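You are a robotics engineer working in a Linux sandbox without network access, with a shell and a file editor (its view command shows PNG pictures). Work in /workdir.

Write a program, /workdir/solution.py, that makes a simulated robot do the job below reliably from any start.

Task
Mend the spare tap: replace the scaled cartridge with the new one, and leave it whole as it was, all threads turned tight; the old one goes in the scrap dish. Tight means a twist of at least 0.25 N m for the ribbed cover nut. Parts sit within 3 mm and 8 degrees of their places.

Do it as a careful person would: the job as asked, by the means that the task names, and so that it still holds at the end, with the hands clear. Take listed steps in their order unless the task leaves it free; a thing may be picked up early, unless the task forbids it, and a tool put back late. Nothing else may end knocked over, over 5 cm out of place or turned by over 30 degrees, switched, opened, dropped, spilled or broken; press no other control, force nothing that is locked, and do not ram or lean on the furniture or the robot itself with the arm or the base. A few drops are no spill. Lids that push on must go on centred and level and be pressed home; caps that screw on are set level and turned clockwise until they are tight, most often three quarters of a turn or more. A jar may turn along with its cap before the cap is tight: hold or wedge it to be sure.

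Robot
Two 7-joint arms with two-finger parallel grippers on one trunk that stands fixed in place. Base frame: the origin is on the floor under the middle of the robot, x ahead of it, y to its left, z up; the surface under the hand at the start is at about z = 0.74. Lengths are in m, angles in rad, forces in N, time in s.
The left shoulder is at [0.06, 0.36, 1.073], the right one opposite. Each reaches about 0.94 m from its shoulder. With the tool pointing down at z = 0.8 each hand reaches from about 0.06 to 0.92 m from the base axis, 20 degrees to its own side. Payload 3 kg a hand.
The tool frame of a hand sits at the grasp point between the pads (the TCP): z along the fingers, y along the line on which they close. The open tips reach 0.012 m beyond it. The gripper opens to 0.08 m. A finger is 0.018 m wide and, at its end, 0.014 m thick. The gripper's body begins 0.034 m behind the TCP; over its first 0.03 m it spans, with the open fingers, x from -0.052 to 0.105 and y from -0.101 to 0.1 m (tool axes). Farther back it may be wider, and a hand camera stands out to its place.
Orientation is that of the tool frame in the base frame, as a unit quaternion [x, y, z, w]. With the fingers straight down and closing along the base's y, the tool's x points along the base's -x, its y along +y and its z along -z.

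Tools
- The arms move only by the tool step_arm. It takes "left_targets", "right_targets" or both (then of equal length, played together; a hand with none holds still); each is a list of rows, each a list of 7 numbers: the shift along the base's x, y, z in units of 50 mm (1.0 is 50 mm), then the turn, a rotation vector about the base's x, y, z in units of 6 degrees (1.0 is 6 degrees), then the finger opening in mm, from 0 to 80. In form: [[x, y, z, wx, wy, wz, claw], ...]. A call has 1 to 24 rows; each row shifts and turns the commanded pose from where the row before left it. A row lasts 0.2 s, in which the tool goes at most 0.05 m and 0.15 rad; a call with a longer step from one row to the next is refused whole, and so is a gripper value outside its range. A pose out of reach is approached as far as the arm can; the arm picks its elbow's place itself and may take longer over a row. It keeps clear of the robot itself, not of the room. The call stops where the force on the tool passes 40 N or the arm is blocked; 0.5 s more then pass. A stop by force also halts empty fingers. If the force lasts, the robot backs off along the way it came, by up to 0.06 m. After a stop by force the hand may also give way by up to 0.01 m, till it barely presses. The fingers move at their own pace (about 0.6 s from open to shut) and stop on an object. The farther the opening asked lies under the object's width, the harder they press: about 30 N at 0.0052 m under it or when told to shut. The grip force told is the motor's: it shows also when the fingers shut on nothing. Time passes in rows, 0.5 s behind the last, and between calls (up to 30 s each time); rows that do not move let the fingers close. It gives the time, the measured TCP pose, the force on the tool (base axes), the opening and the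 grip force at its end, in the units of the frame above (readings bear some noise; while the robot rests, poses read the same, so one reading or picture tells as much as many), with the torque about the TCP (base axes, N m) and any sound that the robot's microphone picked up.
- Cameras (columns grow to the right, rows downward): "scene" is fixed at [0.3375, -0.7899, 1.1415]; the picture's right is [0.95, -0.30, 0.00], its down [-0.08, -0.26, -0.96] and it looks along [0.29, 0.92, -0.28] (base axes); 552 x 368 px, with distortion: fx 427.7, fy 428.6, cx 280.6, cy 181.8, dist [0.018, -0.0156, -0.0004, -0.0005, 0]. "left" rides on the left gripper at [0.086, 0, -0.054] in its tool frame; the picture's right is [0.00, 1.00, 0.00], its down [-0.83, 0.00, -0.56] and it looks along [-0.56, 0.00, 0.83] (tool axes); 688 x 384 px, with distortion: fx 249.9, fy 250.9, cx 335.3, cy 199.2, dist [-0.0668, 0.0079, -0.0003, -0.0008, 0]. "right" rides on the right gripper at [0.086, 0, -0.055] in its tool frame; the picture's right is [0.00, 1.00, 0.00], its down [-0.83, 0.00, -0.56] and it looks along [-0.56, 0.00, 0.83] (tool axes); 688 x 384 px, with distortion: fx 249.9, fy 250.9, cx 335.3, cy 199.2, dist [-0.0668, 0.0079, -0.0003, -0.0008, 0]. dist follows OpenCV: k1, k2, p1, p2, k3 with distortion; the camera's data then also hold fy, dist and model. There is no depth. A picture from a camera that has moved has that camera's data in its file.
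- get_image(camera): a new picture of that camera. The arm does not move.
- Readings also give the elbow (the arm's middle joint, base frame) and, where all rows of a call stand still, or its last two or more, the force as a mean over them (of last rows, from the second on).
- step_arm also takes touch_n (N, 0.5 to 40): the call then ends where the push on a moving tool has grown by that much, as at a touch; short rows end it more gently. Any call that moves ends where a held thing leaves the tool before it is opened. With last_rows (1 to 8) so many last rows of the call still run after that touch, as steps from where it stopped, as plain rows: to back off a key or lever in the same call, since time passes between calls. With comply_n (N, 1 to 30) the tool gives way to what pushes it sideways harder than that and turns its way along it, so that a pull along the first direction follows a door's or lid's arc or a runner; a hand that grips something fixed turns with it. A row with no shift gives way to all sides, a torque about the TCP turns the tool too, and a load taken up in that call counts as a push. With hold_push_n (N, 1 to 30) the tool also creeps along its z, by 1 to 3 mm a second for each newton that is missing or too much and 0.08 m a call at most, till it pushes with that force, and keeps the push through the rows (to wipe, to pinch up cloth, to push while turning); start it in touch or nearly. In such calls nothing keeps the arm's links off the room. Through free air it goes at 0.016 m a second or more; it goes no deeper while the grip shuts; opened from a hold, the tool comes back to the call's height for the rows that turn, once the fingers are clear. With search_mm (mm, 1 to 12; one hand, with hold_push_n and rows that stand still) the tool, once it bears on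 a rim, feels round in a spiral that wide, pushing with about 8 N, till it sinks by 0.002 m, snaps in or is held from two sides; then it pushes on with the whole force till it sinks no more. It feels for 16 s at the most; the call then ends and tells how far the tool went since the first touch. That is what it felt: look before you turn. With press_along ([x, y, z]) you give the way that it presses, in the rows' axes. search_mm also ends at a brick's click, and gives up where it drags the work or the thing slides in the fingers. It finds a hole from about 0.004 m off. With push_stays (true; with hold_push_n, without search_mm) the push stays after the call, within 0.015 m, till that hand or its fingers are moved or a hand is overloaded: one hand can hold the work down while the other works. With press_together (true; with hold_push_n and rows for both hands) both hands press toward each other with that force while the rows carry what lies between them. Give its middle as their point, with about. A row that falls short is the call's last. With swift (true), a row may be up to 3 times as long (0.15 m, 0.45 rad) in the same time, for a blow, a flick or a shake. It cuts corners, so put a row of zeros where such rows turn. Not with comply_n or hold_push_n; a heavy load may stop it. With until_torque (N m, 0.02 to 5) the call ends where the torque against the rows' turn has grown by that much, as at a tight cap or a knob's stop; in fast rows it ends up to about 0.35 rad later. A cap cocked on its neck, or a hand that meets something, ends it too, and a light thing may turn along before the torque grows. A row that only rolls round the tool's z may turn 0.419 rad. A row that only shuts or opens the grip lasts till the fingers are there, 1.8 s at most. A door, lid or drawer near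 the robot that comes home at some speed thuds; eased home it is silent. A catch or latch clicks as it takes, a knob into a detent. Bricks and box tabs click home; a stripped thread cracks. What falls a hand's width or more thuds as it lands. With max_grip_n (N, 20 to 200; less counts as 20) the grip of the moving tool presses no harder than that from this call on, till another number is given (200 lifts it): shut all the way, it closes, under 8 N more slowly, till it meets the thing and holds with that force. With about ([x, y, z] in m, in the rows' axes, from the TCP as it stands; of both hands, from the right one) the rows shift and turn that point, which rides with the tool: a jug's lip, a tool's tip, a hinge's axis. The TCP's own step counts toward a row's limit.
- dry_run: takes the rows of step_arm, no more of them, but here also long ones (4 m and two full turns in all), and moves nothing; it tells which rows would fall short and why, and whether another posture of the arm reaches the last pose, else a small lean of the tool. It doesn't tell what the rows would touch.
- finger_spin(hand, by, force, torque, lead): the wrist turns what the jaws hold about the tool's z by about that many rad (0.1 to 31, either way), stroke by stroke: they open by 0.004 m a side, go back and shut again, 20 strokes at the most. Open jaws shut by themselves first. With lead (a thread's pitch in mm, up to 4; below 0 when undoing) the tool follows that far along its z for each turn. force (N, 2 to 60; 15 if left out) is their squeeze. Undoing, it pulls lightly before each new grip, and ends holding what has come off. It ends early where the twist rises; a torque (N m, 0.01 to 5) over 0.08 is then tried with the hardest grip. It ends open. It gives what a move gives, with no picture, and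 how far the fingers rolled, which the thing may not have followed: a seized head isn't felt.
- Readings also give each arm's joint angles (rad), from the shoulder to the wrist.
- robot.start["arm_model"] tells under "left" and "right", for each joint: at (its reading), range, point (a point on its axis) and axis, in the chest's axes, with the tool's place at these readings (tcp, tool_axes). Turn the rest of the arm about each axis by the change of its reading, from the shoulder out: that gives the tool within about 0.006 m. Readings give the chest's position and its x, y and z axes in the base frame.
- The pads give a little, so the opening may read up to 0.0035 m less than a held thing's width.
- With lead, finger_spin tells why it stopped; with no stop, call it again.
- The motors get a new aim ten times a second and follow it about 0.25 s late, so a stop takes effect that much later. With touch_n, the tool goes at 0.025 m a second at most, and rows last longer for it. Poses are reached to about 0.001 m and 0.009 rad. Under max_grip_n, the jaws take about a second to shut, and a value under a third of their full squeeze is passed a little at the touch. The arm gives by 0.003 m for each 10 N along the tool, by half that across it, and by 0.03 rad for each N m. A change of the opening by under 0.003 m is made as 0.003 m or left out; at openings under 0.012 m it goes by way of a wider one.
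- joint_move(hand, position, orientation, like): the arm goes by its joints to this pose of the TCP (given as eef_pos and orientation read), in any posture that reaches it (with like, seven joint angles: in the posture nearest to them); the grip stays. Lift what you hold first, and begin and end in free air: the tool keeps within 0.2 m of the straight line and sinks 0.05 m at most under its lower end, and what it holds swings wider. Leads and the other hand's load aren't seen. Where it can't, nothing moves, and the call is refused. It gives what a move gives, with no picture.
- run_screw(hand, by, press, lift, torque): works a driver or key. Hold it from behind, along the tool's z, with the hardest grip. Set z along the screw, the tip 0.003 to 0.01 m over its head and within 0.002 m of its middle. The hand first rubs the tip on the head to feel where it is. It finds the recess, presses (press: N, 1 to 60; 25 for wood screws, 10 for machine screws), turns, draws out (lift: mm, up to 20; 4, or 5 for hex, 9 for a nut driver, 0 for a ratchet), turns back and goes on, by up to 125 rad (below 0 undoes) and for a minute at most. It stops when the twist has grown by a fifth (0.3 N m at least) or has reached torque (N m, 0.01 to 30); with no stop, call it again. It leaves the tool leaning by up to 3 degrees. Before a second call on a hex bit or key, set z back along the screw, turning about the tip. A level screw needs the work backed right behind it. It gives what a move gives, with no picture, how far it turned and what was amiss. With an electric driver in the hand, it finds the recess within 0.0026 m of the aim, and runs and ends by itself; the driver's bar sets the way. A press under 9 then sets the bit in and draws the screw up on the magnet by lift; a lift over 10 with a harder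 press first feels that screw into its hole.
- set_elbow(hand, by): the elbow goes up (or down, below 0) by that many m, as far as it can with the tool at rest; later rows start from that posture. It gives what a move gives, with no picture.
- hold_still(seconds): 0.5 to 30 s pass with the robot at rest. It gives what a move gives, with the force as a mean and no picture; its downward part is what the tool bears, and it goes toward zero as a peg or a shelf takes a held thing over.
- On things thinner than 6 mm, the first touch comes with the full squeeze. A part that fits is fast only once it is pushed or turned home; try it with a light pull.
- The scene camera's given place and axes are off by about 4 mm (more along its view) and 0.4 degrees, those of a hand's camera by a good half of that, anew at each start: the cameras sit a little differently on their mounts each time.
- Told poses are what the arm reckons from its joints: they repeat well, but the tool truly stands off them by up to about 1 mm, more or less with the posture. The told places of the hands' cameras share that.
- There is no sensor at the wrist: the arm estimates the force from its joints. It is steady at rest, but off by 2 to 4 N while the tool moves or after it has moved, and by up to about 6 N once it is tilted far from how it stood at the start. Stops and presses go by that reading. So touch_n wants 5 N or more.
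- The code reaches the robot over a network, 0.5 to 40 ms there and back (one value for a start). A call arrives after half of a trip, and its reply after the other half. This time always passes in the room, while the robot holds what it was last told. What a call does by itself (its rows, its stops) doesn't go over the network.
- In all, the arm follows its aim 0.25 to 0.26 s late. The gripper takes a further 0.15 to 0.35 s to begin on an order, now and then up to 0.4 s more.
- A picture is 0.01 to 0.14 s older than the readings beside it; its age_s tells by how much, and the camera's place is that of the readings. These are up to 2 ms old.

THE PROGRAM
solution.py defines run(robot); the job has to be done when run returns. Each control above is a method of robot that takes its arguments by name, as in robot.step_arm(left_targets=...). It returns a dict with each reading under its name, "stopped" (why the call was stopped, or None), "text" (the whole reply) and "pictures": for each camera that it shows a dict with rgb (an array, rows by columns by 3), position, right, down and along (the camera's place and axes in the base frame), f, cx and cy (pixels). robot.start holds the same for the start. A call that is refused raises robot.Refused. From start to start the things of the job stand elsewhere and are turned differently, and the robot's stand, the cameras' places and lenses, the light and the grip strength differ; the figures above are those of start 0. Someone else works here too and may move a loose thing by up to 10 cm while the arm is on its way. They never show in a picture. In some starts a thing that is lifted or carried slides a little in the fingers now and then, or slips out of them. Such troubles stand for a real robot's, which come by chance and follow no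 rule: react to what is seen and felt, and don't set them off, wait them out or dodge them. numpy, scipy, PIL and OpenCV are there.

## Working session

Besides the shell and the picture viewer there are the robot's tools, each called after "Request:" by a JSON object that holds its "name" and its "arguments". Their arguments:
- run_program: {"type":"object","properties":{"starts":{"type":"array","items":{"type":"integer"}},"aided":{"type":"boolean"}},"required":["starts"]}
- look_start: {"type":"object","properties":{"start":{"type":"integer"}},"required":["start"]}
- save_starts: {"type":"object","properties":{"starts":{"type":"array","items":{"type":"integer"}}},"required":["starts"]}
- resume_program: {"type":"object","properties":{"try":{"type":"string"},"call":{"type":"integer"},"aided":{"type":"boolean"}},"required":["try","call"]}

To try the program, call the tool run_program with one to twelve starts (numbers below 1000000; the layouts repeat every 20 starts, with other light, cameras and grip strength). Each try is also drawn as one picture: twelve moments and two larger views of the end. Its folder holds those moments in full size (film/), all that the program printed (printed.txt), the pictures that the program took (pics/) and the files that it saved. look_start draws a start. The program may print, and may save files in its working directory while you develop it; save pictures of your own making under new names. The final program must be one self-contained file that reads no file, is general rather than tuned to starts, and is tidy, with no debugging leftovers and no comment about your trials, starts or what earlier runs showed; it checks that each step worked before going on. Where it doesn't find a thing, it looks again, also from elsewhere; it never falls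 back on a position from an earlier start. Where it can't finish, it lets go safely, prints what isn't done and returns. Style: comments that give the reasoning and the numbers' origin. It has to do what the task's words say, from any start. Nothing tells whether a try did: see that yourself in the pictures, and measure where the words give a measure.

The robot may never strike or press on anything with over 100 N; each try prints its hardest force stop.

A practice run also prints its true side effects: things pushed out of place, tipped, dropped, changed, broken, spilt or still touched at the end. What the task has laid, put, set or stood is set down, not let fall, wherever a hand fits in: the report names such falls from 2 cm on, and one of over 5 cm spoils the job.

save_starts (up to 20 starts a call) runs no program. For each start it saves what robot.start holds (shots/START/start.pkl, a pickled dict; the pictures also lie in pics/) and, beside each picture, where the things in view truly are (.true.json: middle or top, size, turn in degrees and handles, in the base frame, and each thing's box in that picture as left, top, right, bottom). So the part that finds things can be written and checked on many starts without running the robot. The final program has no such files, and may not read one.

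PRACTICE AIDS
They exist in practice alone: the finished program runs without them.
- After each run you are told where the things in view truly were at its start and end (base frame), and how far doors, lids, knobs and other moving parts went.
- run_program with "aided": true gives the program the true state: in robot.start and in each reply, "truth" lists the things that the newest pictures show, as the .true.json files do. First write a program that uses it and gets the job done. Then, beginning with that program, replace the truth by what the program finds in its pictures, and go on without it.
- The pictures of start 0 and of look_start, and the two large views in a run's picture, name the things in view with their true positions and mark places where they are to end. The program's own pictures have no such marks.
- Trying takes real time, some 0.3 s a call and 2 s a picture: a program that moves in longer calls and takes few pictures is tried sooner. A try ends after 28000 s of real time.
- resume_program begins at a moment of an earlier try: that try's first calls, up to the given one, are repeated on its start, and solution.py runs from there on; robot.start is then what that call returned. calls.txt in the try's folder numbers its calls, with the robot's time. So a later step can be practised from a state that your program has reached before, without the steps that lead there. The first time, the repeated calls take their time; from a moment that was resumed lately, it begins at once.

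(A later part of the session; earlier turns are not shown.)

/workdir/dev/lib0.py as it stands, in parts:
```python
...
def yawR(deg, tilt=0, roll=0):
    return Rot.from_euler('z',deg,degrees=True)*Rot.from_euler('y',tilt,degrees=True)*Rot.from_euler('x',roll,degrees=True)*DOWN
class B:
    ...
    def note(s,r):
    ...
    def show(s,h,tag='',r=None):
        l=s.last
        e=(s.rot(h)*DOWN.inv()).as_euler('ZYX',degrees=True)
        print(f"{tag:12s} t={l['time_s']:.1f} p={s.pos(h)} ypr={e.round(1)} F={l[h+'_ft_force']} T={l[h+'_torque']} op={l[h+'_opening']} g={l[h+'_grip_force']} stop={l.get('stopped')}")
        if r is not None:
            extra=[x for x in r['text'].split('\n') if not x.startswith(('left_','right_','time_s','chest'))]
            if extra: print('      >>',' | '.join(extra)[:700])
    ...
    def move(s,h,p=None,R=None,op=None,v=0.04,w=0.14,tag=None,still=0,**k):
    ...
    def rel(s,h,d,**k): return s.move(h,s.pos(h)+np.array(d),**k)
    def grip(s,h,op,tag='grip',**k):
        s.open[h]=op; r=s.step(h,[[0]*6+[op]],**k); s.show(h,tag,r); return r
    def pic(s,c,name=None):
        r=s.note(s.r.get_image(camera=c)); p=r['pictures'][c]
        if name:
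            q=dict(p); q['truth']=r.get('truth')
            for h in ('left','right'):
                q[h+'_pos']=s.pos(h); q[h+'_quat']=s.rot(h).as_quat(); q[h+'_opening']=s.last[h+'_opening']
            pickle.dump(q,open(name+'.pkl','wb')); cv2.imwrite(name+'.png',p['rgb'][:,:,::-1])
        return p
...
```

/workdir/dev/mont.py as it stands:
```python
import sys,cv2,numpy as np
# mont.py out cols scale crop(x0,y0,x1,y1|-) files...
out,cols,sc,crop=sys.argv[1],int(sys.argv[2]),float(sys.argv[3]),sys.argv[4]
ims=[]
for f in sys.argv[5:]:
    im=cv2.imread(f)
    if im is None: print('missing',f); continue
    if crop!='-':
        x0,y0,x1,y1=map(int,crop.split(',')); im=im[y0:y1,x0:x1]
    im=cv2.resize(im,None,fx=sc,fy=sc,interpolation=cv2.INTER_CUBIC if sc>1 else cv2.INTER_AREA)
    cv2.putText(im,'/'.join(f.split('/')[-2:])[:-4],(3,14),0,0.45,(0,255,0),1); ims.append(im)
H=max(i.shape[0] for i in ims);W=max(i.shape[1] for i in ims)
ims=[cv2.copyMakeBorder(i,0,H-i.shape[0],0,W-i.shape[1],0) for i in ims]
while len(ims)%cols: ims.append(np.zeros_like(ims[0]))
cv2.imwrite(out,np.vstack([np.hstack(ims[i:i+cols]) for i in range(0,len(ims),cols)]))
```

View /workdir/v/a.png

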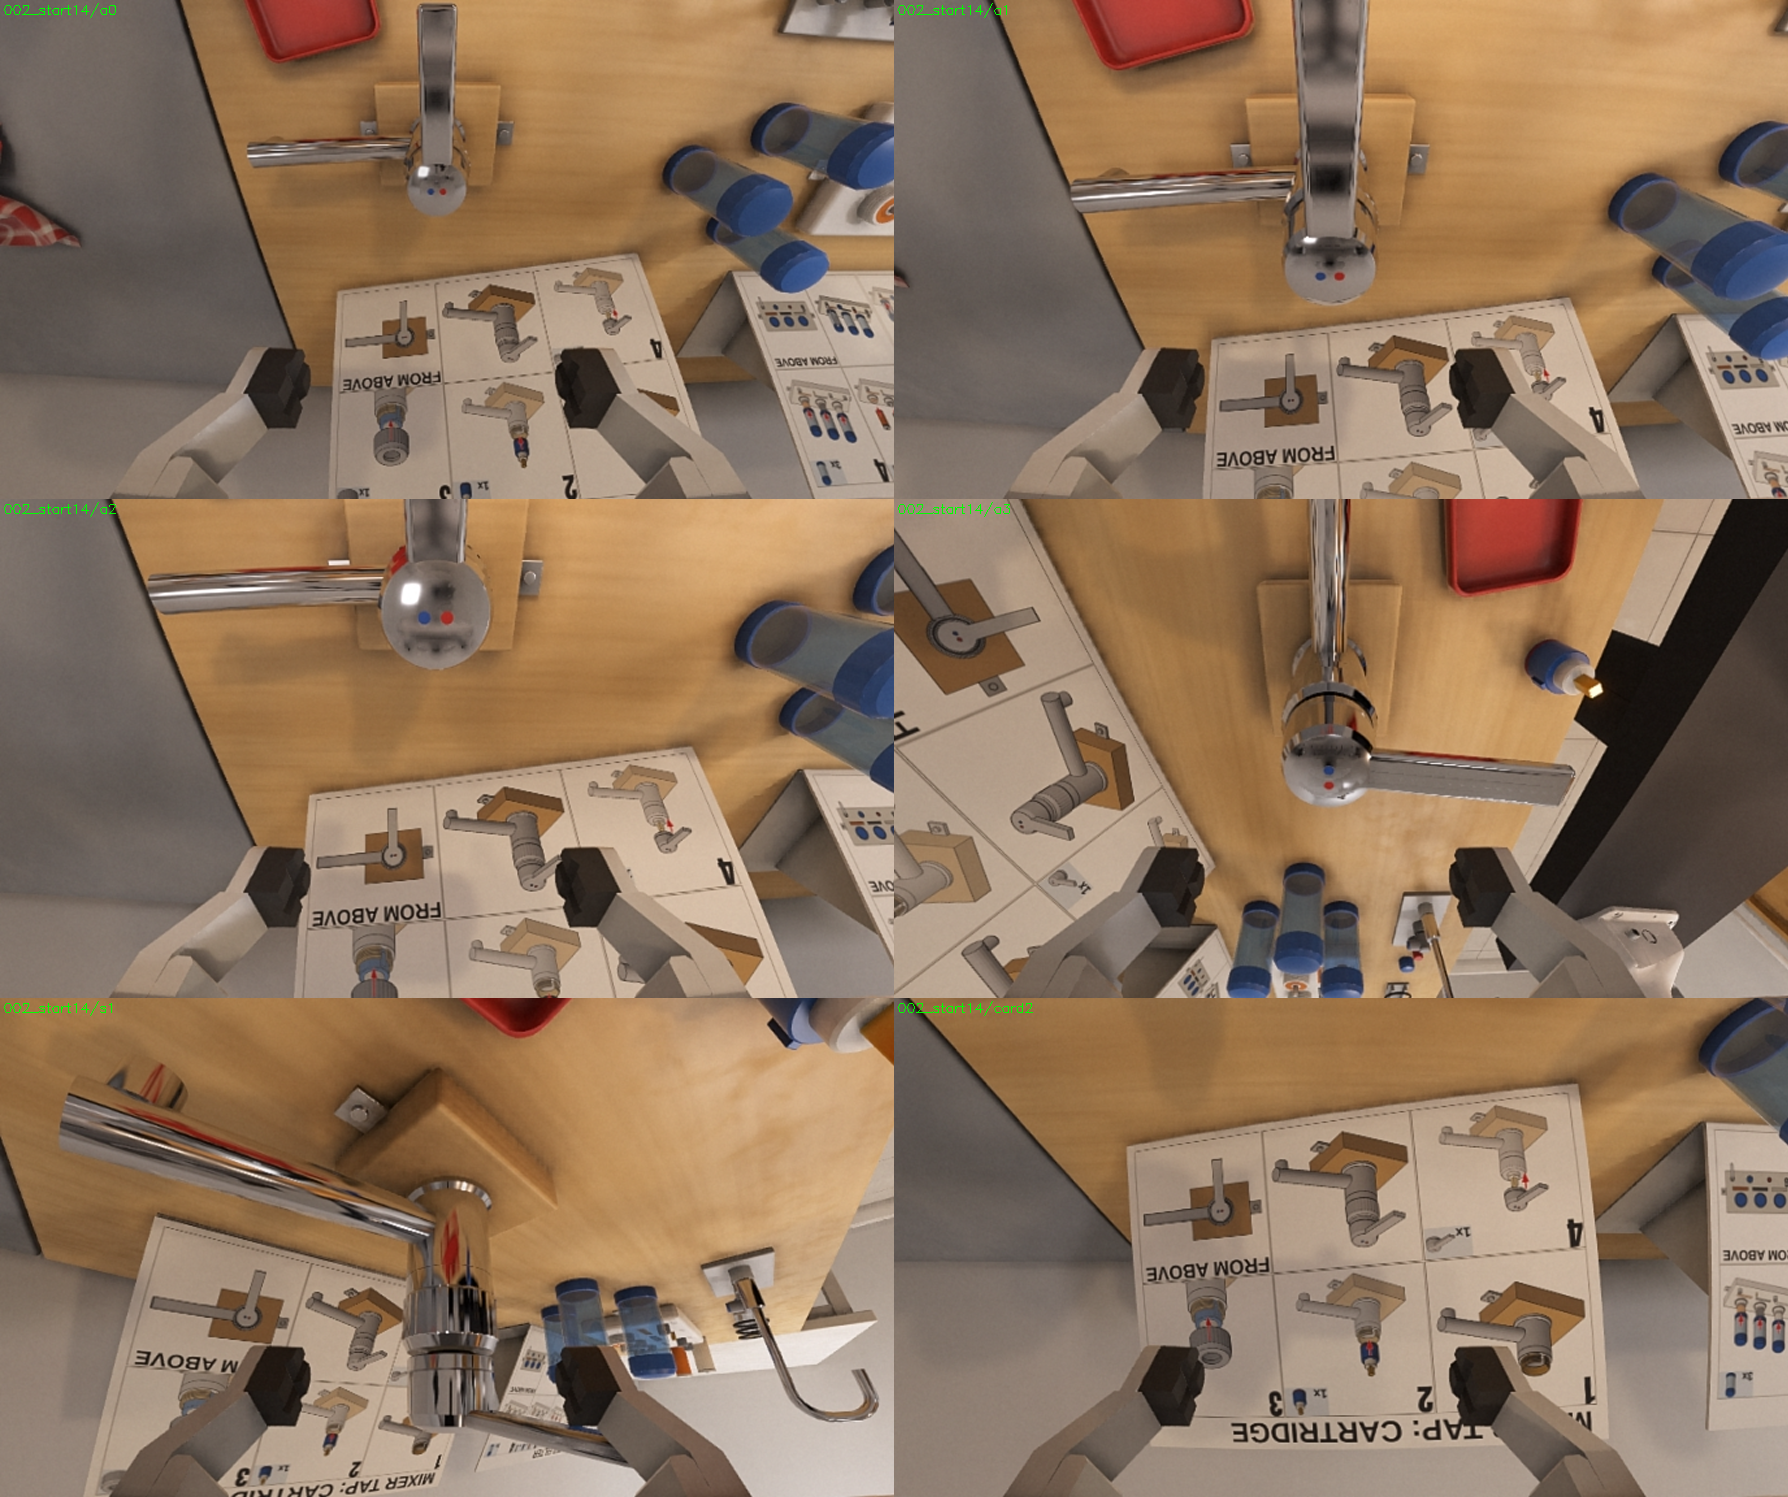

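View /workdir/v/b.png

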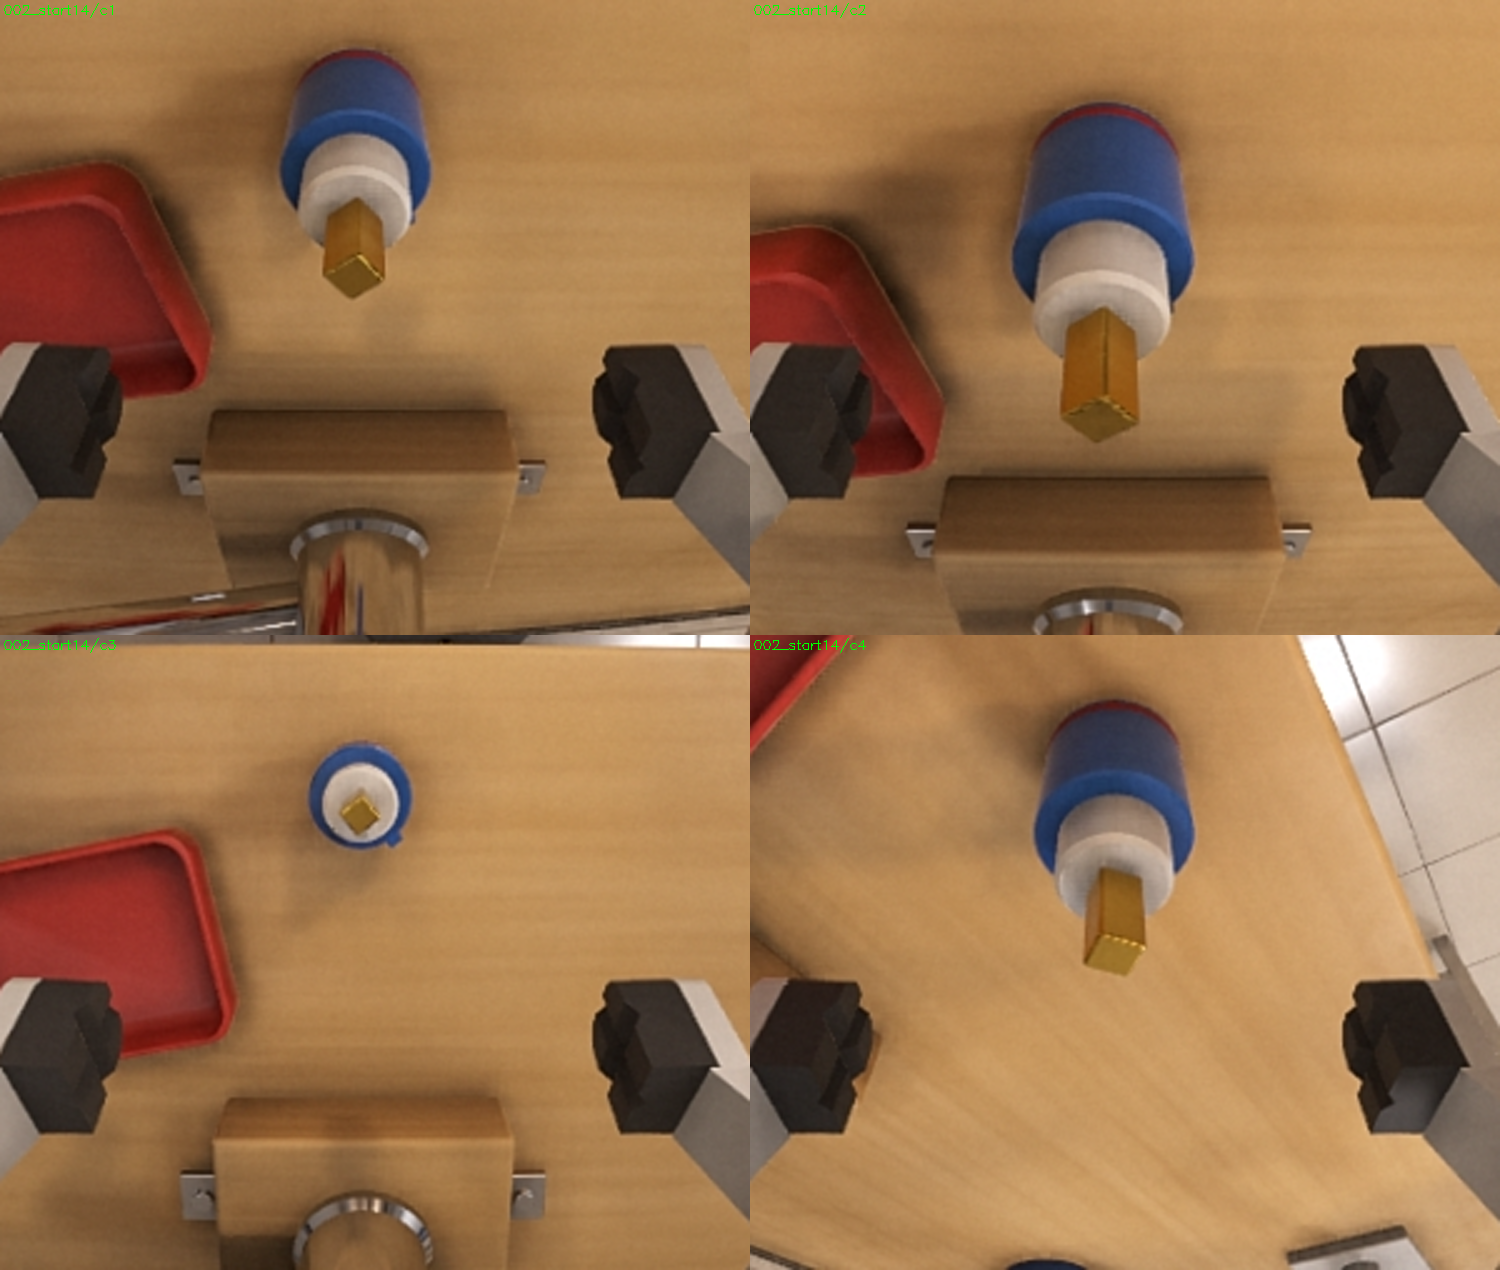

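```bash
cd /workdir; cat > dev/cam.py <<'EOF'
import numpy as np, cv2, pickle, json
np.set_printoptions(precision=4, suppress=True, linewidth=160)
def load(f):
    if f.endswith('.pkl'): return pickle.load(open(f,'rb'))
    f=f[:-4] if f.endswith('.png') else f
    p=json.load(open(f+'.json')); p={k:(np.array(v,float) if isinstance(v,list) else v) for k,v in p.items()}
    p['rgb']=cv2.imread(f+'.png')[:,:,::-1].copy(); return p
def KM(p): return np.array([[p['f'],0,p['cx']],[0,p['fy'],p['cy']],[0,0,1.]])
def AX(p): return np.array([p['right'],p['down'],p['along']])
def ray(p,uv):
    n=cv2.undistortPointsIter(np.array(uv,float).reshape(-1,1,2),KM(p),np.array(p['dist'],float),None,None,(3,30,1e-7)).reshape(-1,2)
    d=np.c_[n,np.ones(len(n))]@AX(p); return d/np.linalg.norm(d,axis=1)[:,None]
def onz(p,uv,z):
    d=ray(p,uv); return p['position']+d*((z-p['position'][2])/d[:,2])[:,None]
def proj(p,X):
    c=(np.array(X,float).reshape(-1,3)-p['position'])@AX(p).T
    return cv2.projectPoints(c,np.zeros(3),np.zeros(3),KM(p),np.array(p['dist'],float))[0].reshape(-1,2)
def tri(obs):
    A=np.zeros((3,3));b=np.zeros(3)
    for p,uv in obs:
        d=ray(p,uv)[0];M=np.eye(3)-np.outer(d,d);A+=M;b+=M@p['position']
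    X=np.linalg.solve(A,b)
    return X,[ (proj(p,X)[0]-uv).round(1) for p,uv in obs]
def plane(p,o,u,v,ru,rv,res):
    a=np.arange(ru[0],ru[1],res);b=np.arange(rv[0],rv[1],res)
    X=np.array(o)+a[None,:,None]*np.array(u)+b[:,None,None]*np.array(v)
    m=proj(p,X).reshape(len(b),len(a),2).astype(np.float32)
    return cv2.remap(p['rgb'],m[...,0],m[...,1],cv2.INTER_CUBIC)
def side(p,axis,r=0.04,z=(0.74,0.92),res=0.0002,grid=0.005):
    d=np.array(axis[:2])-p['position'][:2];d/=np.linalg.norm(d)
    im=plane(p,[axis[0],axis[1],z[1]],[d[1],-d[0],0],[0,0,-1],(-r,r),(0,z[1]-z[0]),res)[:,:,::-1].copy()
    for k in np.arange(np.ceil(z[0]/grid)*grid,z[1],grid):
        y=int((z[1]-k)/res); cv2.line(im,(0,y),(20,y),(0,255,0),1); cv2.putText(im,'%.0f'%(k*1000),(22,y+4),0,0.35,(0,255,0),1)
    for k in np.arange(-r,r,grid):
        x=int(round((k+r)/res)); cv2.line(im,(x,0),(x,10 if abs(k)>1e-6 else 30),(0,255,0),1)
    return im
EOF
cat > /tmp/m.py <<'EOF'
import sys; sys.path.insert(0,'/workdir/dev')
from cam import *
R='runs/002_start14/'
obs={'r':[],'b':[]}
for n in ['a0','a1','a2','a3']:
    p=load(R+n+'.pkl'); c=proj(p,[0.518,-0.126,0.897])[0]
    im=p['rgb'].astype(float); yy,xx=np.mgrid[:384,:688]; near=np.hypot(xx-c[0],yy-c[1])<20
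    for k,s in (('r',im[...,0]-im[...,1]),('b',im[...,2]-im[...,0])):
        s=s*near; m=s>0.6*s.max(); uv=np.array([(xx*s)[m].sum(),(yy*s)[m].sum()])/s[m].sum(); obs[k].append((p,uv)); print(n,k,uv,m.sum(),p['rgb'][m].mean(0))
for k in obs: print(k,tri(obs[k]))
a=side(load(R+'s1.pkl'),[0.518,-0.126],r=0.06,z=(0.76,0.92))
b=side(load(R+'c2.pkl'),[0.334,-0.126],r=0.03,z=(0.70,0.86))
c=side(load(R+'a3.pkl'),[0.518,-0.126],r=0.11,z=(0.76,0.92))[:,:700]
cv2.imwrite('v/a.png',np.hstack([a,b,c]))
EOF
python3 /tmp/m.py
```

```text
a0 r [340.4652 147.0201] 16 [120.4375  45.875   38.6875]
a0 b [330.9925 147.    ] 9 [42.7778 52.6667 87.    ]
a1 r [342.0503 212.0259] 31 [134.129   43.0645  35.8387]
a1 b [327.5904 212.0872] 23 [44.3043 55.8696 92.1739]
a2 r [343.3874  90.9819] 66 [154.9545  47.5909  40.0303]
a2 b [325.7549  90.7493] 52 [ 51.4808  67.8269 117.6154]
a3 r [334.174  219.8988] 29 [135.7241  46.7586  40.3448]
a3 b [334.1008 208.2116] 26 [ 41.7308  58.2692 103.1538]
r (array([ 0.5176, -0.123 ,  0.9015]), [array([0.4, 1.2]), array([ 0.4, -0.8]), array([-0.4,  2.5]), array([ 2.9, -0.9])])
b (array([ 0.5176, -0.1312,  0.9014]), [array([0.4, 1.2]), array([ 0.3, -1. ]), array([-0.3,  2.7]), array([ 3. , -0.8])])
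```

View /workdir/v/a.png

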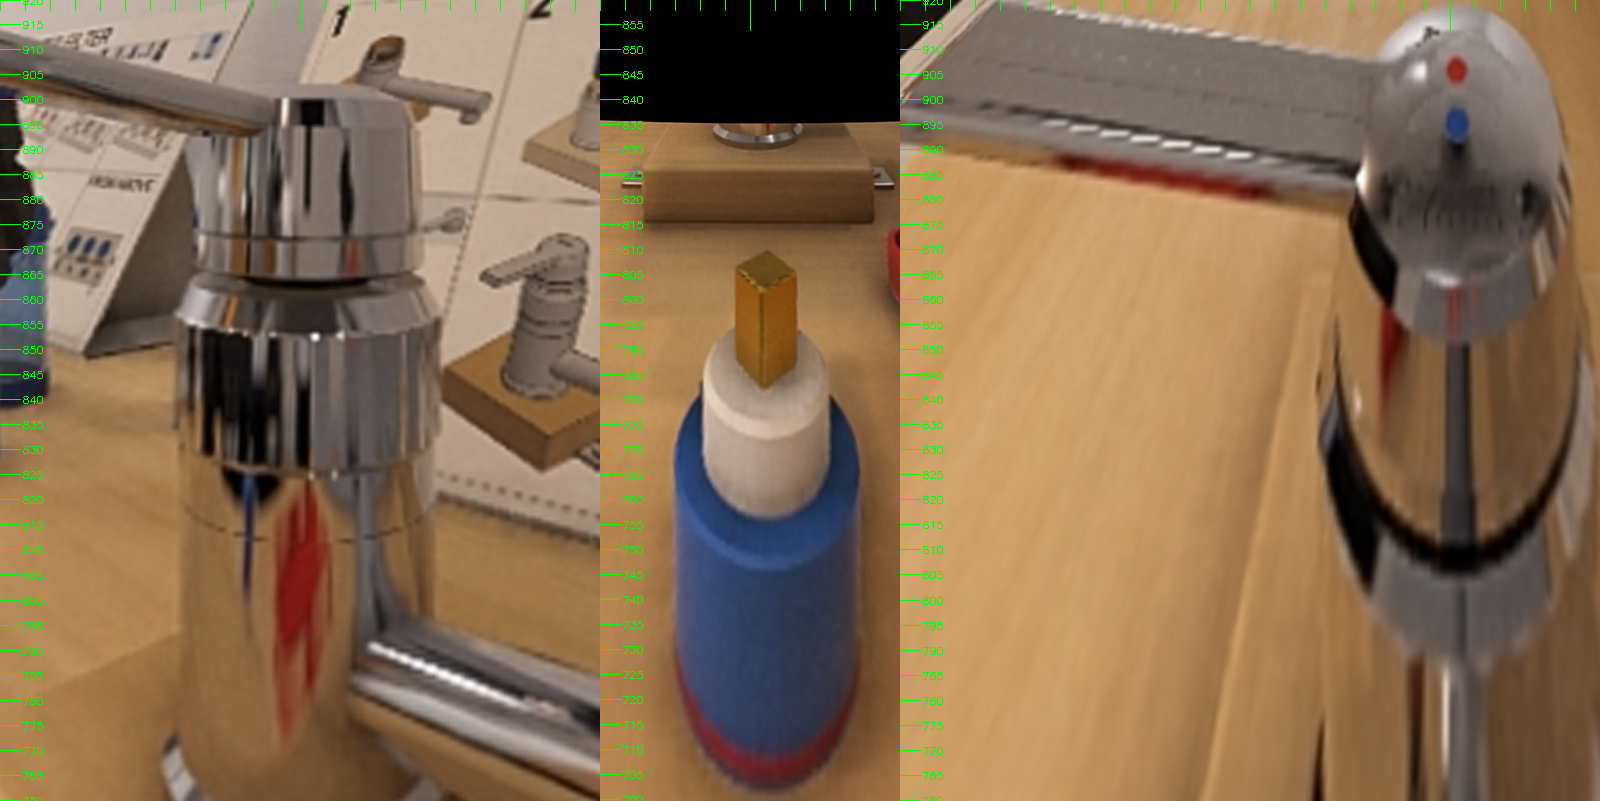

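```bash
cd /workdir; sed -i "s/if not x.startswith(('left_','right_','time_s','chest'))/if not x.startswith(('left_','right_','time_s','chest','left joints','right joints','truth'))/" dev/lib0.py; cat > dev/e2.py <<'EOF'
def run(robot):
    b=B(robot)
    nut=np.array(b.truth['ribbed cover nut']['centre']); x,y=nut[:2]
    h='left'
    b.move('right',[0.45,-0.42,1.1],tag='park')
    b.move(h,[x,y,1.05],tag='over')
    b.move(h,[x,y,0.92],yawR(0),op=62,tag='over')
    b.move(h,[x,y,0.888],yawR(0),v=0.01,tag='down',still=3); b.pic(h,'h0')
    b.grip(h,0); b.pic(h,'h1'); b.rel(h,[0,0,0],still=3,tag='rest')
    for i in range(8):
        b.move(h,[x,y,0.888+0.003*(i+1)],tag='pull',still=2)
    b.pic(h,'h2')
    b.move(h,[x,y,1.0],v=0.02,tag='up'); b.pic(h,'h3')
    b.move(h,[0.42,0.3,1.1],tag='away'); b.pic(h,'h4')
    h='right'
    b.move(h,[x,y,1.0],tag='over'); b.pic(h,'n0')
    b.move(h,[x,y,0.92],tag='over'); b.pic(h,'n1')
    b.move(h,[x+0.06,y,0.93],tag='over'); b.pic(h,'n2')
    b.move(h,[x,y,0.92],tag='over')
    b.move(h,[x,y,0.858],op=66,v=0.01,tag='down',still=3); b.pic(h,'n3')
    b.grip(h,0); b.rel(h,[0,0,0],still=3,tag='rest')
    print(b.truth['ribbed cover nut'])
    for i in range(12):
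        b.move(h,None,yawR(10*(i+1)),tag='turn',still=2)
    b.pic(h,'n4'); print(b.truth['ribbed cover nut'])
EOF
cat dev/lib0.py dev/e2.py > solution.py
```

```text
(no output)
```

Request:
{"name": "run_program", "arguments": {"starts": [14], "aided": true}}

```text
start 14: the program ran to its end; ended at 50 s after 45 calls; force stops 0; side effects: tap nut is still touched; tap handle is still touched; picture: runs/003_start14/film.png
truly, at the start (base frame, m): new cartridge middle [0.334, -0.126, 0.774], turned 129.0 degrees; ribbed cover nut middle [0.518, -0.126, 0.852], turned -90.0 degrees; tap handle middle [0.479, -0.126, 0.892], turned -90.0 degrees; scrap dish top [0.398, -0.237, 0.744], turned 101.0 degrees; filter housing middle [0.553, 0.169, 0.8], turned 90.0 degrees; leaflet middle [0.798, -0.046, 0.873], turned -81.0 degrees; scrap dish middle [0.398, -0.237, 0.751], turned -79.0 degrees; filter housing middle [0.623, 0.259, 0.8], turned 90.0 degrees; filter housing middle [0.503, 0.259, 0.8], turned 90.0 degrees; swan-neck spout middle [0.35, 0.236, 0.833], turned -90.0 degrees
truly, at the end (base frame, m): new cartridge middle [0.334, -0.126, 0.774], turned 129.0 degrees; ribbed cover nut middle [0.518, -0.126, 0.852], turned 30.0 degrees; tap handle middle [0.379, 0.3, 1.102], turned -90.0 degrees; scaled cartridge middle [0.517, -0.126, 0.859], turned -89.0 degrees; scrap dish top [0.398, -0.237, 0.744], turned 101.0 degrees; scrap dish middle [0.398, -0.237, 0.751], turned -79.0 degrees; swan-neck spout middle [0.35, 0.236, 0.833], turned -90.0 degrees; leaflet middle [0.798, -0.046, 0.873], turned -81.0 degrees; filter housing middle [0.553, 0.169, 0.8], turned 90.0 degrees; filter housing middle [0.503, 0.259, 0.8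], turned 90.0 degrees; inlet elbow middle [0.386, 0.286, 0.769], turned -90.0 degrees; fitting stand middle [0.378, 0.284, 0.752], turned -90.0 degrees; filter housing middle [0.623, 0.259, 0.8], turned 90.0 degrees; flow knob middle [0.378, 0.429, 0.75], turned 90.0 degrees; sealing ring middle [0.378, 0.566, 0.758], turned 90.0 degrees
stop=None
over         t=29.0 p=[ 0.5173 -0.126   0.9203] ypr=[0.1 0.  0. ] F=[1.1, 0.3, 0.9] T=[0.0, 0.09, -0.23] op=0.0799 g=0.1 stop=None
down         t=31.5 p=[ 0.5186 -0.1256  0.8595] ypr=[ 0.1 -0.1  0.1] F=[0.6, -0.5, 5.4] T=[0.0, 0.05, -0.13] op=0.066 g=0.1 stop=None
grip         t=33.1 p=[ 0.5185 -0.1251  0.8595] ypr=[ 0.3 -0.   0.2] F=[-2.1, 0.5, 8.3] T=[-0.27, -0.01, -0.2] op=0.0505 g=43.8 stop=None
rest         t=34.5 p=[ 0.5185 -0.1251  0.8595] ypr=[ 0.3 -0.1  0.2] F=[-1.5, 1.0, 6.7] T=[-0.13, -0.2, -0.11] op=0.0505 g=43.6 stop=None
{'name': 'ribbed cover nut', 'centre': [0.518, -0.126, 0.852], 'size': [0.051, 0.051, 0.029], 'yaw': -90.0, 'tilt': 0, 'foot_top_z': [0.837, 0.866]}
turn         t=35.8 p=[ 0.5184 -0.1249  0.8595] ypr=[ 9.6 -0.1  0.2] F=[0.7, 0.0, 3.8] T=[0.41, 0.09, -0.07] op=0.0505 g=43.5 stop=None
turn         t=37.1 p=[ 0.5184 -0.1246  0.8596] ypr=[19.8 -0.   0.1] F=[-1.7, -1.3, 8.7] T=[0.5, 0.03, -0.24] op=0.0505 g=44.0 stop=None
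turn         t=38.4 p=[ 0.5184 -0.1245  0.8598] ypr=[30.3  0.2  0.1] F=[-1.6, -1.3, 9.6] T=[0.59, 0.13, -0.12] op=0.0505 g=43.6 stop=None
turn         t=39.7 p=[ 0.5183 -0.1244  0.8598] ypr=[39.9  0.1  0. ] F=[0.8, 2.4, 6.9] T=[0.53, 0.4, -0.02] op=0.0505 g=43.9 stop=None
turn         t=41.0 p=[ 0.5181 -0.1242  0.8599] ypr=[50.1  0.1  0. ] F=[0.8, 3.8, 5.4] T=[0.36, 0.28, -0.16] op=0.0505 g=44.0 stop=None
turn         t=42.3 p=[ 0.518  -0.1241  0.86  ] ypr=[60.   0.1  0.1] F=[-3.2, 0.6, 8.1] T=[0.37, 0.32, -0.1] op=0.0505 g=43.9 stop=None
turn         t=43.6 p=[ 0.5177 -0.1238  0.86  ] ypr=[69.9 -0.3 -0.1] F=[-1.3, 1.8, 5.9] T=[0.15, 0.48, -0.03] op=0.0505 g=43.4 stop=None
turn         t=44.9 p=[ 0.5175 -0.1237  0.8601] ypr=[80.3 -0.1 -0.1] F=[-2.5, 2.0, 7.9] T=[0.29, 0.4, -0.14] op=0.0505 g=43.9 stop=None
turn         t=46.2 p=[ 0.5173 -0.1237  0.8601] ypr=[89.7 -0.  -0.2] F=[-1.1, 5.5, 5.8] T=[-0.04, 0.02, -0.12] op=0.0505 g=43.7 stop=None
turn         t=47.5 p=[ 0.5171 -0.1238  0.8602] ypr=[100.2   0.   -0.2] F=[-1.9, 2.7, 8.7] T=[0.13, 0.52, -0.19] op=0.0505 g=43.8 stop=None
turn         t=48.9 p=[ 0.5169 -0.1239  0.8602] ypr=[109.7  -0.   -0.3] F=[-4.1, 2.0, 9.9] T=[-0.14, 0.12, -0.19] op=0.0505 g=43.8 stop=None
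turn         t=50.2 p=[ 0.5167 -0.1239  0.8603] ypr=[120.4   0.1  -0.2] F=[-7.2, 2.4, 10.4] T=[-0.18, 0.09, -0.19] op=0.0505 g=44.4 stop=None
{'name': 'ribbed cover nut', 'centre': [0.518, -0.126, 0.852], 'size': [0.051, 0.051, 0.029], 'yaw': 30.0, 'tilt': 0, 'foot_top_z': [0.838, 0.867]}
```

```bash
cd /workdir; R=runs/003_start14; head -22 $R/printed.txt; cat $R/calls.txt | cut -c1-100 | tail -28; python3 dev/mont.py v/a.png 3 1.5 160,60,520,384 $R/h0.png $R/h1.png $R/h3.png $R/n0.png $R/n1.png $R/n2.png
```

```text
park         t=1.1 p=[ 0.4498 -0.4201  1.1   ] ypr=[0.1 0.1 0.1] F=[0.8, 0.4, 2.4] T=[-0.03, 0.16, -0.17] op=0.0799 g=0.1 stop=None
over         t=2.8 p=[ 0.5176 -0.1261  1.0503] ypr=[ 0.1 -0.1  0.1] F=[0.0, 0.1, 0.3] T=[-0.01, 0.16, 0.02] op=0.0799 g=0.0 stop=None
over         t=4.2 p=[ 0.5186 -0.126   0.9188] ypr=[ 0.1 -0.   0.1] F=[0.4, -0.5, -0.5] T=[0.18, -0.01, 0.08] op=0.062 g=0.0 stop=None
down         t=6.1 p=[ 0.5182 -0.1259  0.8884] ypr=[-0.5 -0.  -0.3] F=[0.0, 0.1, -0.1] T=[0.01, 0.06, 0.07] op=0.062 g=0.1 stop=None
grip         t=7.7 p=[ 0.5182 -0.1256  0.8892] ypr=[-0.5 -0.  -0.2] F=[0.0, 0.3, 1.3] T=[0.02, 0.04, 0.2] op=0.0426 g=43.9 stop=None
rest         t=9.0 p=[ 0.5182 -0.1256  0.8892] ypr=[-0.5 -0.  -0.2] F=[-0.5, 0.8, 2.2] T=[0.0, 0.04, 0.17] op=0.0426 g=44.2 stop=None
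pull         t=10.2 p=[ 0.5182 -0.1256  0.8892] ypr=[-0.5 -0.  -0.2] F=[0.3, -0.1, -3.2] T=[-0.03, 0.03, 0.18] op=0.0426 g=43.5 stop=None
pull         t=11.3 p=[ 0.5186 -0.1262  0.8948] ypr=[-0.5 -0.  -0.1] F=[-1.3, 2.0, -2.5] T=[0.13, -0.2, -0.04] op=0.0426 g=43.4 stop=None
      >> heard: pop
pull         t=12.4 p=[ 0.5178 -0.1263  0.8966] ypr=[-0.5 -0.1 -0.2] F=[2.4, -1.7, -4.0] T=[0.14, -0.06, -0.01] op=0.0426 g=43.7 stop=None
pull         t=13.5 p=[ 0.5178 -0.1261  0.9004] ypr=[-0.5 -0.  -0.2] F=[-0.8, 0.2, -2.8] T=[-0.04, -0.07, -0.01] op=0.0426 g=44.3 stop=None
pull         t=14.6 p=[ 0.5178 -0.1262  0.9028] ypr=[-0.5 -0.  -0.2] F=[-1.2, -0.2, -1.4] T=[0.0, -0.15, -0.04] op=0.0426 g=43.7 stop=None
pull         t=15.7 p=[ 0.5179 -0.1263  0.9061] ypr=[-0.5 -0.  -0.2] F=[-1.0, -0.5, -2.3] T=[0.02, -0.12, -0.08] op=0.0426 g=43.8 stop=None
pull         t=16.8 p=[ 0.5179 -0.1258  0.9093] ypr=[-0.5 -0.  -0.2] F=[0.0, -0.8, -0.7] T=[0.12, 0.01, -0.03] op=0.0426 g=43.8 stop=None
pull         t=17.9 p=[ 0.5179 -0.1261  0.9122] ypr=[-0.5 -0.  -0.2] F=[-0.4, 0.2, -2.1] T=[-0.03, -0.03, -0.03] op=0.0426 g=43.4 stop=None
up           t=19.4 p=[ 0.5179 -0.1256  1.    ] ypr=[-0.5 -0.  -0.1] F=[-0.4, 0.0, -1.5] T=[0.06, 0.01, 0.11] op=0.0426 g=43.9 stop=None
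away         t=22.4 p=[0.4184 0.3004 1.0994] ypr=[-0.5 -0.  -0.2] F=[0.4, -0.9, -1.3] T=[0.17, 0.02, 0.12] op=0.0426 g=44.4 stop=None
over         t=25.3 p=[ 0.5177 -0.1263  0.9999] ypr=[0.1 0.1 0. ] F=[-0.4, 0.1, 0.5] T=[-0.14, -0.02, -0.12] op=0.0799 g=0.0 stop=None
over         t=27.0 p=[ 0.5183 -0.1255  0.9204] ypr=[0.1 0.1 0. ] F=[0.4, -1.4, 2.1] T=[0.0, -0.02, -0.12] op=0.0799 g=0.1 stop=None
over         t=27.9 p=[ 0.5784 -0.1266  0.9298] ypr=[ 0.1  0.3 -0.1] F=[0.1, -0.2, 0.7] T=[-0.02, -0.04, -0.13] op=0.0799 g=0.1 stop=None
over         t=29.0 p=[ 0.5173 -0.126   0.9203] ypr=[0.1 0.  0. ] F=[1.1, 0.3, 0.9] T=[0.0, 0.09, -0.23] op=0.0799 g=0.1 stop=None
down         t=31.5 p=[ 0.5186 -0.1256  0.8595] ypr=[ 0.1 -0.1  0.1] F=[0.6, -0.5, 5.4] T=[0.0, 0.05, -0.13] op=0.066 g=0.1 stop=None
18 19.4 s step_arm
19 19.5 s get_image
20 22.4 s step_arm
21 22.4 s get_image
22 25.3 s step_arm
23 25.3 s get_image
24 27.0 s step_arm
25 27.0 s get_image
26 27.9 s step_arm
27 27.9 s get_image
28 29.0 s step_arm
29 31.5 s step_arm
30 31.5 s get_image
31 33.1 s step_arm
32 34.5 s step_arm
33 35.8 s step_arm
34 37.1 s step_arm
35 38.4 s step_arm
36 39.7 s step_arm
37 41.0 s step_arm
38 42.3 s step_arm
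39 43.6 s step_arm
40 44.9 s step_arm
41 46.2 s step_arm
42 47.5 s step_arm
43 48.9 s step_arm
44 50.2 s step_arm
45 50.2 s get_image
```

View /workdir/v/a.png

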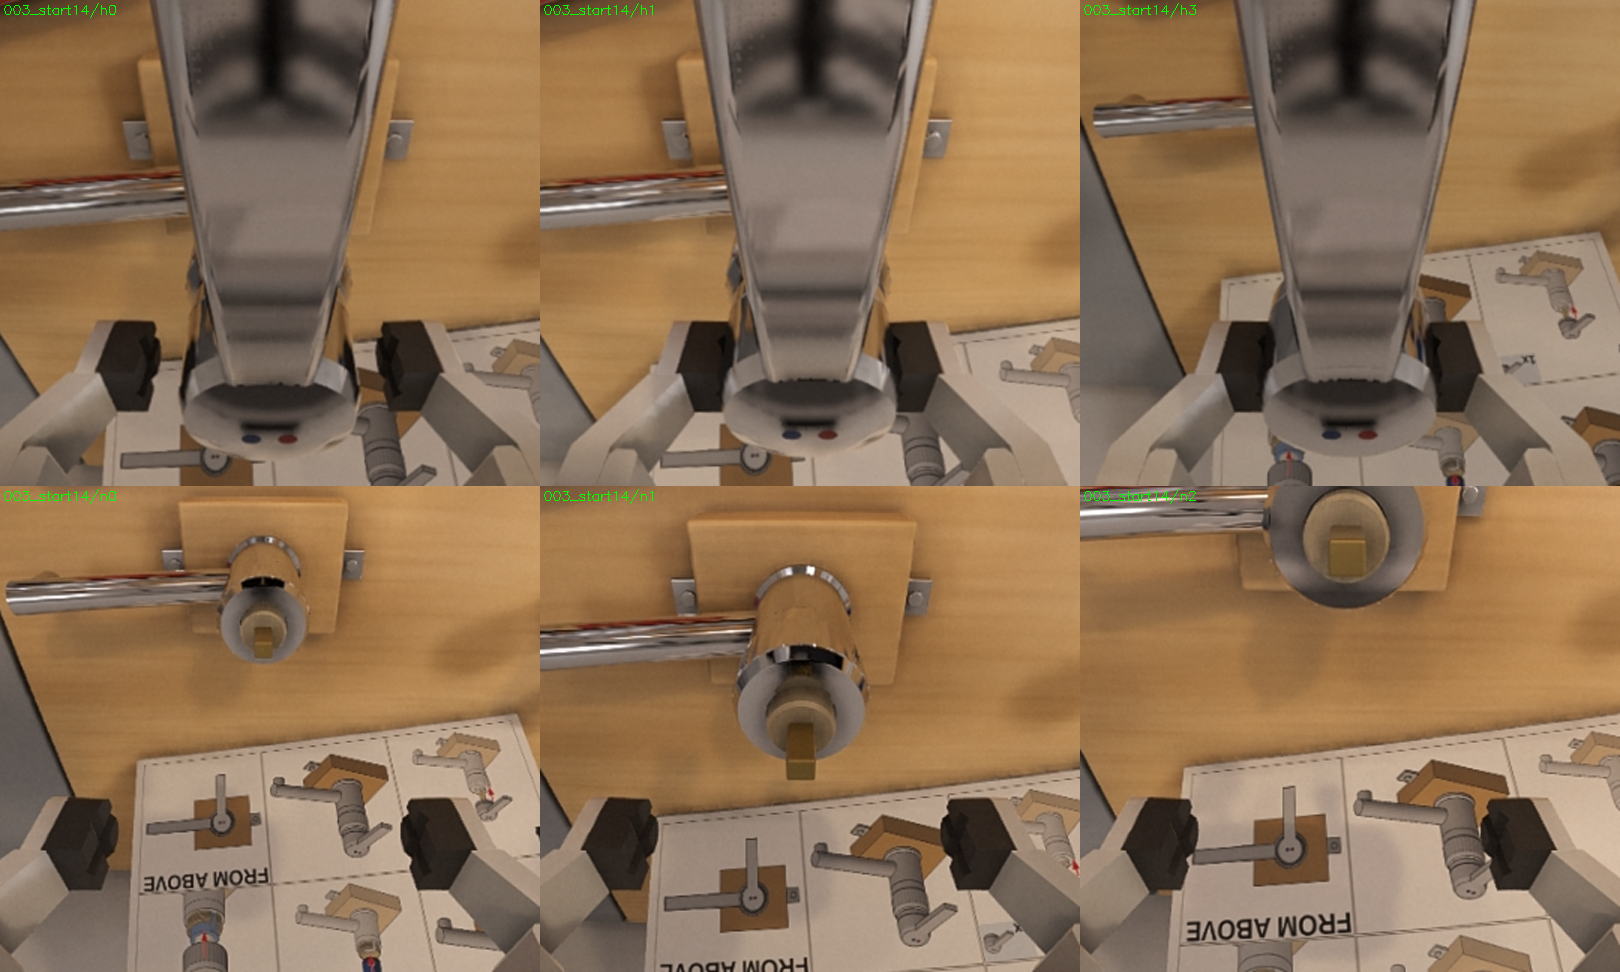

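```bash
cd /workdir; cat > dev/e3.py <<'EOF'
def run(robot):
    b=B(robot); x,y=0.518,-0.126; h='right'
    b.open['left']=0
    b.move(h,[x,y,0.863],op=62,v=0.01,tag='down',still=3)
    for i in range(5):
        r=b.note(robot.finger_spin(hand=h,by=-3.14,force=40,torque=1.5,lead=-2.5)); b.show(h,'spin',r); b.pic(h,'sp%d'%i)
        print(b.truth['ribbed cover nut'])
        if b.last['right_grip_force']>5: break
    print(r['text'])
EOF
cat dev/lib0.py dev/e3.py > solution.py
```

```text
(no output)
```

Request:
{"name": "resume_program", "arguments": {"try": "runs/003_start14", "call": 28, "aided": true}}

```text
start 14: the program ran to its end; ended at 145 s after 11 calls; force stops 0; side effects: tap handle is still touched; picture: runs/004_start14/film.png
truly, at the start (base frame, m): new cartridge middle [0.334, -0.126, 0.774], turned 129.0 degrees; ribbed cover nut middle [0.518, -0.126, 0.852], turned -90.0 degrees; tap handle middle [0.479, -0.126, 0.892], turned -90.0 degrees; scrap dish top [0.398, -0.237, 0.744], turned 101.0 degrees; filter housing middle [0.553, 0.169, 0.8], turned 90.0 degrees; leaflet middle [0.798, -0.046, 0.873], turned -81.0 degrees; scrap dish middle [0.398, -0.237, 0.751], turned -79.0 degrees; filter housing middle [0.623, 0.259, 0.8], turned 90.0 degrees; filter housing middle [0.503, 0.259, 0.8], turned 90.0 degrees; swan-neck spout middle [0.35, 0.236, 0.833], turned -90.0 degrees
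truly, at the end (base frame, m): new cartridge middle [0.334, -0.126, 0.774], turned 129.0 degrees; ribbed cover nut middle [0.518, -0.126, 0.857], turned 89.0 degrees; tap handle middle [0.379, 0.3, 1.102], turned -90.0 degrees; scaled cartridge middle [0.517, -0.126, 0.859], turned -90.0 degrees; scrap dish top [0.398, -0.237, 0.744], turned 101.0 degrees; scrap dish middle [0.398, -0.237, 0.751], turned -79.0 degrees; swan-neck spout middle [0.35, 0.236, 0.833], turned -90.0 degrees; leaflet middle [0.798, -0.046, 0.873], turned -81.0 degrees; filter housing middle [0.553, 0.169, 0.8], turned 90.0 degrees; filter housing middle [0.503, 0.259, 0.8], turned 90.0 degrees; inlet elbow middle [0.386, 0.286, 0.769], turned -90.0 degrees; fitting stand middle [0.378, 0.284, 0.752], turned -90.0 degrees; filter housing middle [0.623, 0.259, 0.8], turned 90.0 degrees; flow knob middle [0.378, 0.429, 0.75], turned 90.0 degrees; sealing ring middle [0.378, 0.566, 0.758], turned 90.0 degrees
    t=42.0 p=[ 0.5164 -0.1252  0.8636] ypr=[-179.9    0.    -1. ] F=[1.2, -0.7, 1.6] T=[0.03, 0.12, -0.14] op=0.0644 g=0.1 stop=None
      >> fingers rolled: -3.142 | strokes: 2
{'name': 'ribbed cover nut', 'centre': [0.518, -0.126, 0.853], 'size': [0.051, 0.051, 0.029], 'yaw': 90.0, 'tilt': 0, 'foot_top_z': [0.838, 0.867]}
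spin         t=60.5 p=[ 0.5171 -0.1257  0.865 ] ypr=[-119.8    0.8   -0.6] F=[0.4, 0.0, 1.7] T=[-0.05, 0.04, -0.21] op=0.065 g=0.2 stop=None
      >> fingers rolled: -3.142 | strokes: 2
{'name': 'ribbed cover nut', 'centre': [0.518, -0.126, 0.854], 'size': [0.051, 0.051, 0.029], 'yaw': -90.0, 'tilt': 0, 'foot_top_z': [0.839, 0.868]}
spin         t=88.7 p=[ 0.5176 -0.1253  0.8655] ypr=[-119.5    0.6   -1.1] F=[-0.6, 0.7, -0.2] T=[-0.09, -0.01, -0.08] op=0.065 g=0.0 stop=None
      >> fingers rolled: -3.142 | strokes: 3
{'name': 'ribbed cover nut', 'centre': [0.518, -0.126, 0.855], 'size': [0.051, 0.051, 0.029], 'yaw': 90.0, 'tilt': 0, 'foot_top_z': [0.84, 0.869]}
spin         t=117.0 p=[ 0.5177 -0.1247  0.8666] ypr=[-119.3    0.6   -0.8] F=[2.1, -1.8, 2.1] T=[0.12, 0.25, -0.15] op=0.065 g=0.1 stop=None
      >> fingers rolled: -3.142 | strokes: 3
{'name': 'ribbed cover nut', 'centre': [0.518, -0.126, 0.856], 'size': [0.051, 0.051, 0.029], 'yaw': -91.0, 'tilt': 0, 'foot_top_z': [0.841, 0.87]}
spin         t=145.3 p=[ 0.5175 -0.125   0.8682] ypr=[-119.3    0.5   -0.6] F=[1.4, 0.1, 1.1] T=[-0.06, 0.11, -0.11] op=0.065 g=0.1 stop=None
      >> fingers rolled: -3.142 | strokes: 3
{'name': 'ribbed cover nut', 'centre': [0.518, -0.126, 0.857], 'size': [0.051, 0.051, 0.029], 'yaw': 89.0, 'tilt': 0, 'foot_top_z': [0.842, 0.871]}
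time_s: 145.3
left_eef_pos: [0.4189, 0.3, 1.0997]
left_orientation: [0.003, 1.0, -0.002, 0.0]
left_ft_force: [-0.1, 0.1, -1.0]
left_mean force: [-0.04, 0.15, -1.07]
left_torque: [0.08, -0.08, 0.02]
left_opening: 0.0426
left_grip_force: 44.0
left_joint angles: [0.325, -0.606, -0.141, 2.569, -0.084, 1.173, 0.234]
left_elbow: [-0.043, 0.4072, 1.3791]
right_eef_pos: [0.5175, -0.125, 0.8682]
right_orientation: [0.863, 0.505, 0.001, -0.007]
right_ft_force: [1.4, 0.1, 1.1]
right_mean force: [1.21, 0.15, 1.19]
right_torque: [-0.06, 0.11, -0.11]
right_opening: 0.065
right_grip_force: 0.1
right_joint angles: [-0.517, 0.433, 0.953, 2.323, -0.581, 0.641, -3.327]
right_elbow: [0.2459, -0.388, 1.3402]
chest position: [0.0001, 0.0, 1.0729]
chest axes: [[1.0, 0.0, 0.0], [0.0, 1.0, 0.0], [0.0, 0.0, 1.0]]
fingers rolled: -3.142
strokes: 3
```

```bash
cd /workdir; cat runs/004_start14/calls.txt | tail -12; cat > dev/e3.py <<'EOF'
def run(robot):
    b=B(robot); x,y=0.518,-0.126; h='right'
    b.open['left']=0
    b.move(h,[x,y,0.8685],yawR(200),op=62,tag='a')
    b.move(h,[x,y,0.8685],yawR(90),op=62,tag='a')
    for i in range(10):
        b.move(h,[x,y,0.8685+i*0.0005],yawR(0),op=62,tag='a')
        b.grip(h,0)
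        b.move(h,[x,y,0.8685+i*0.0005+0.0005],yawR(90),tag='turn',still=2)
        b.rel(h,[0,0,0.004],still=3,tag='pull'); b.pic(h)
        print(b.truth['ribbed cover nut'])
        if b.truth['ribbed cover nut']['centre'][2]>0.857+0.0005*i+0.003: break
        b.rel(h,[0,0,-0.004]); b.grip(h,62)
    b.move(h,[x,y,0.95],v=0.01,tag='lift'); b.pic(h,'n5')
    b.move(h,[x,y,0.96],yawR(0),tag='lift'); b.pic(h,'n6')
EOF
cat dev/lib0.py dev/e3.py > solution.py
```

```text
28 29.0 s step_arm
29 31.3 s step_arm
30 42.0 s finger_spin
31 42.0 s get_image
32 60.5 s finger_spin
33 60.5 s get_image
34 88.7 s finger_spin
35 88.8 s get_image
36 117.0 s finger_spin
37 117.0 s get_image
38 145.3 s finger_spin
39 145.3 s get_image
```

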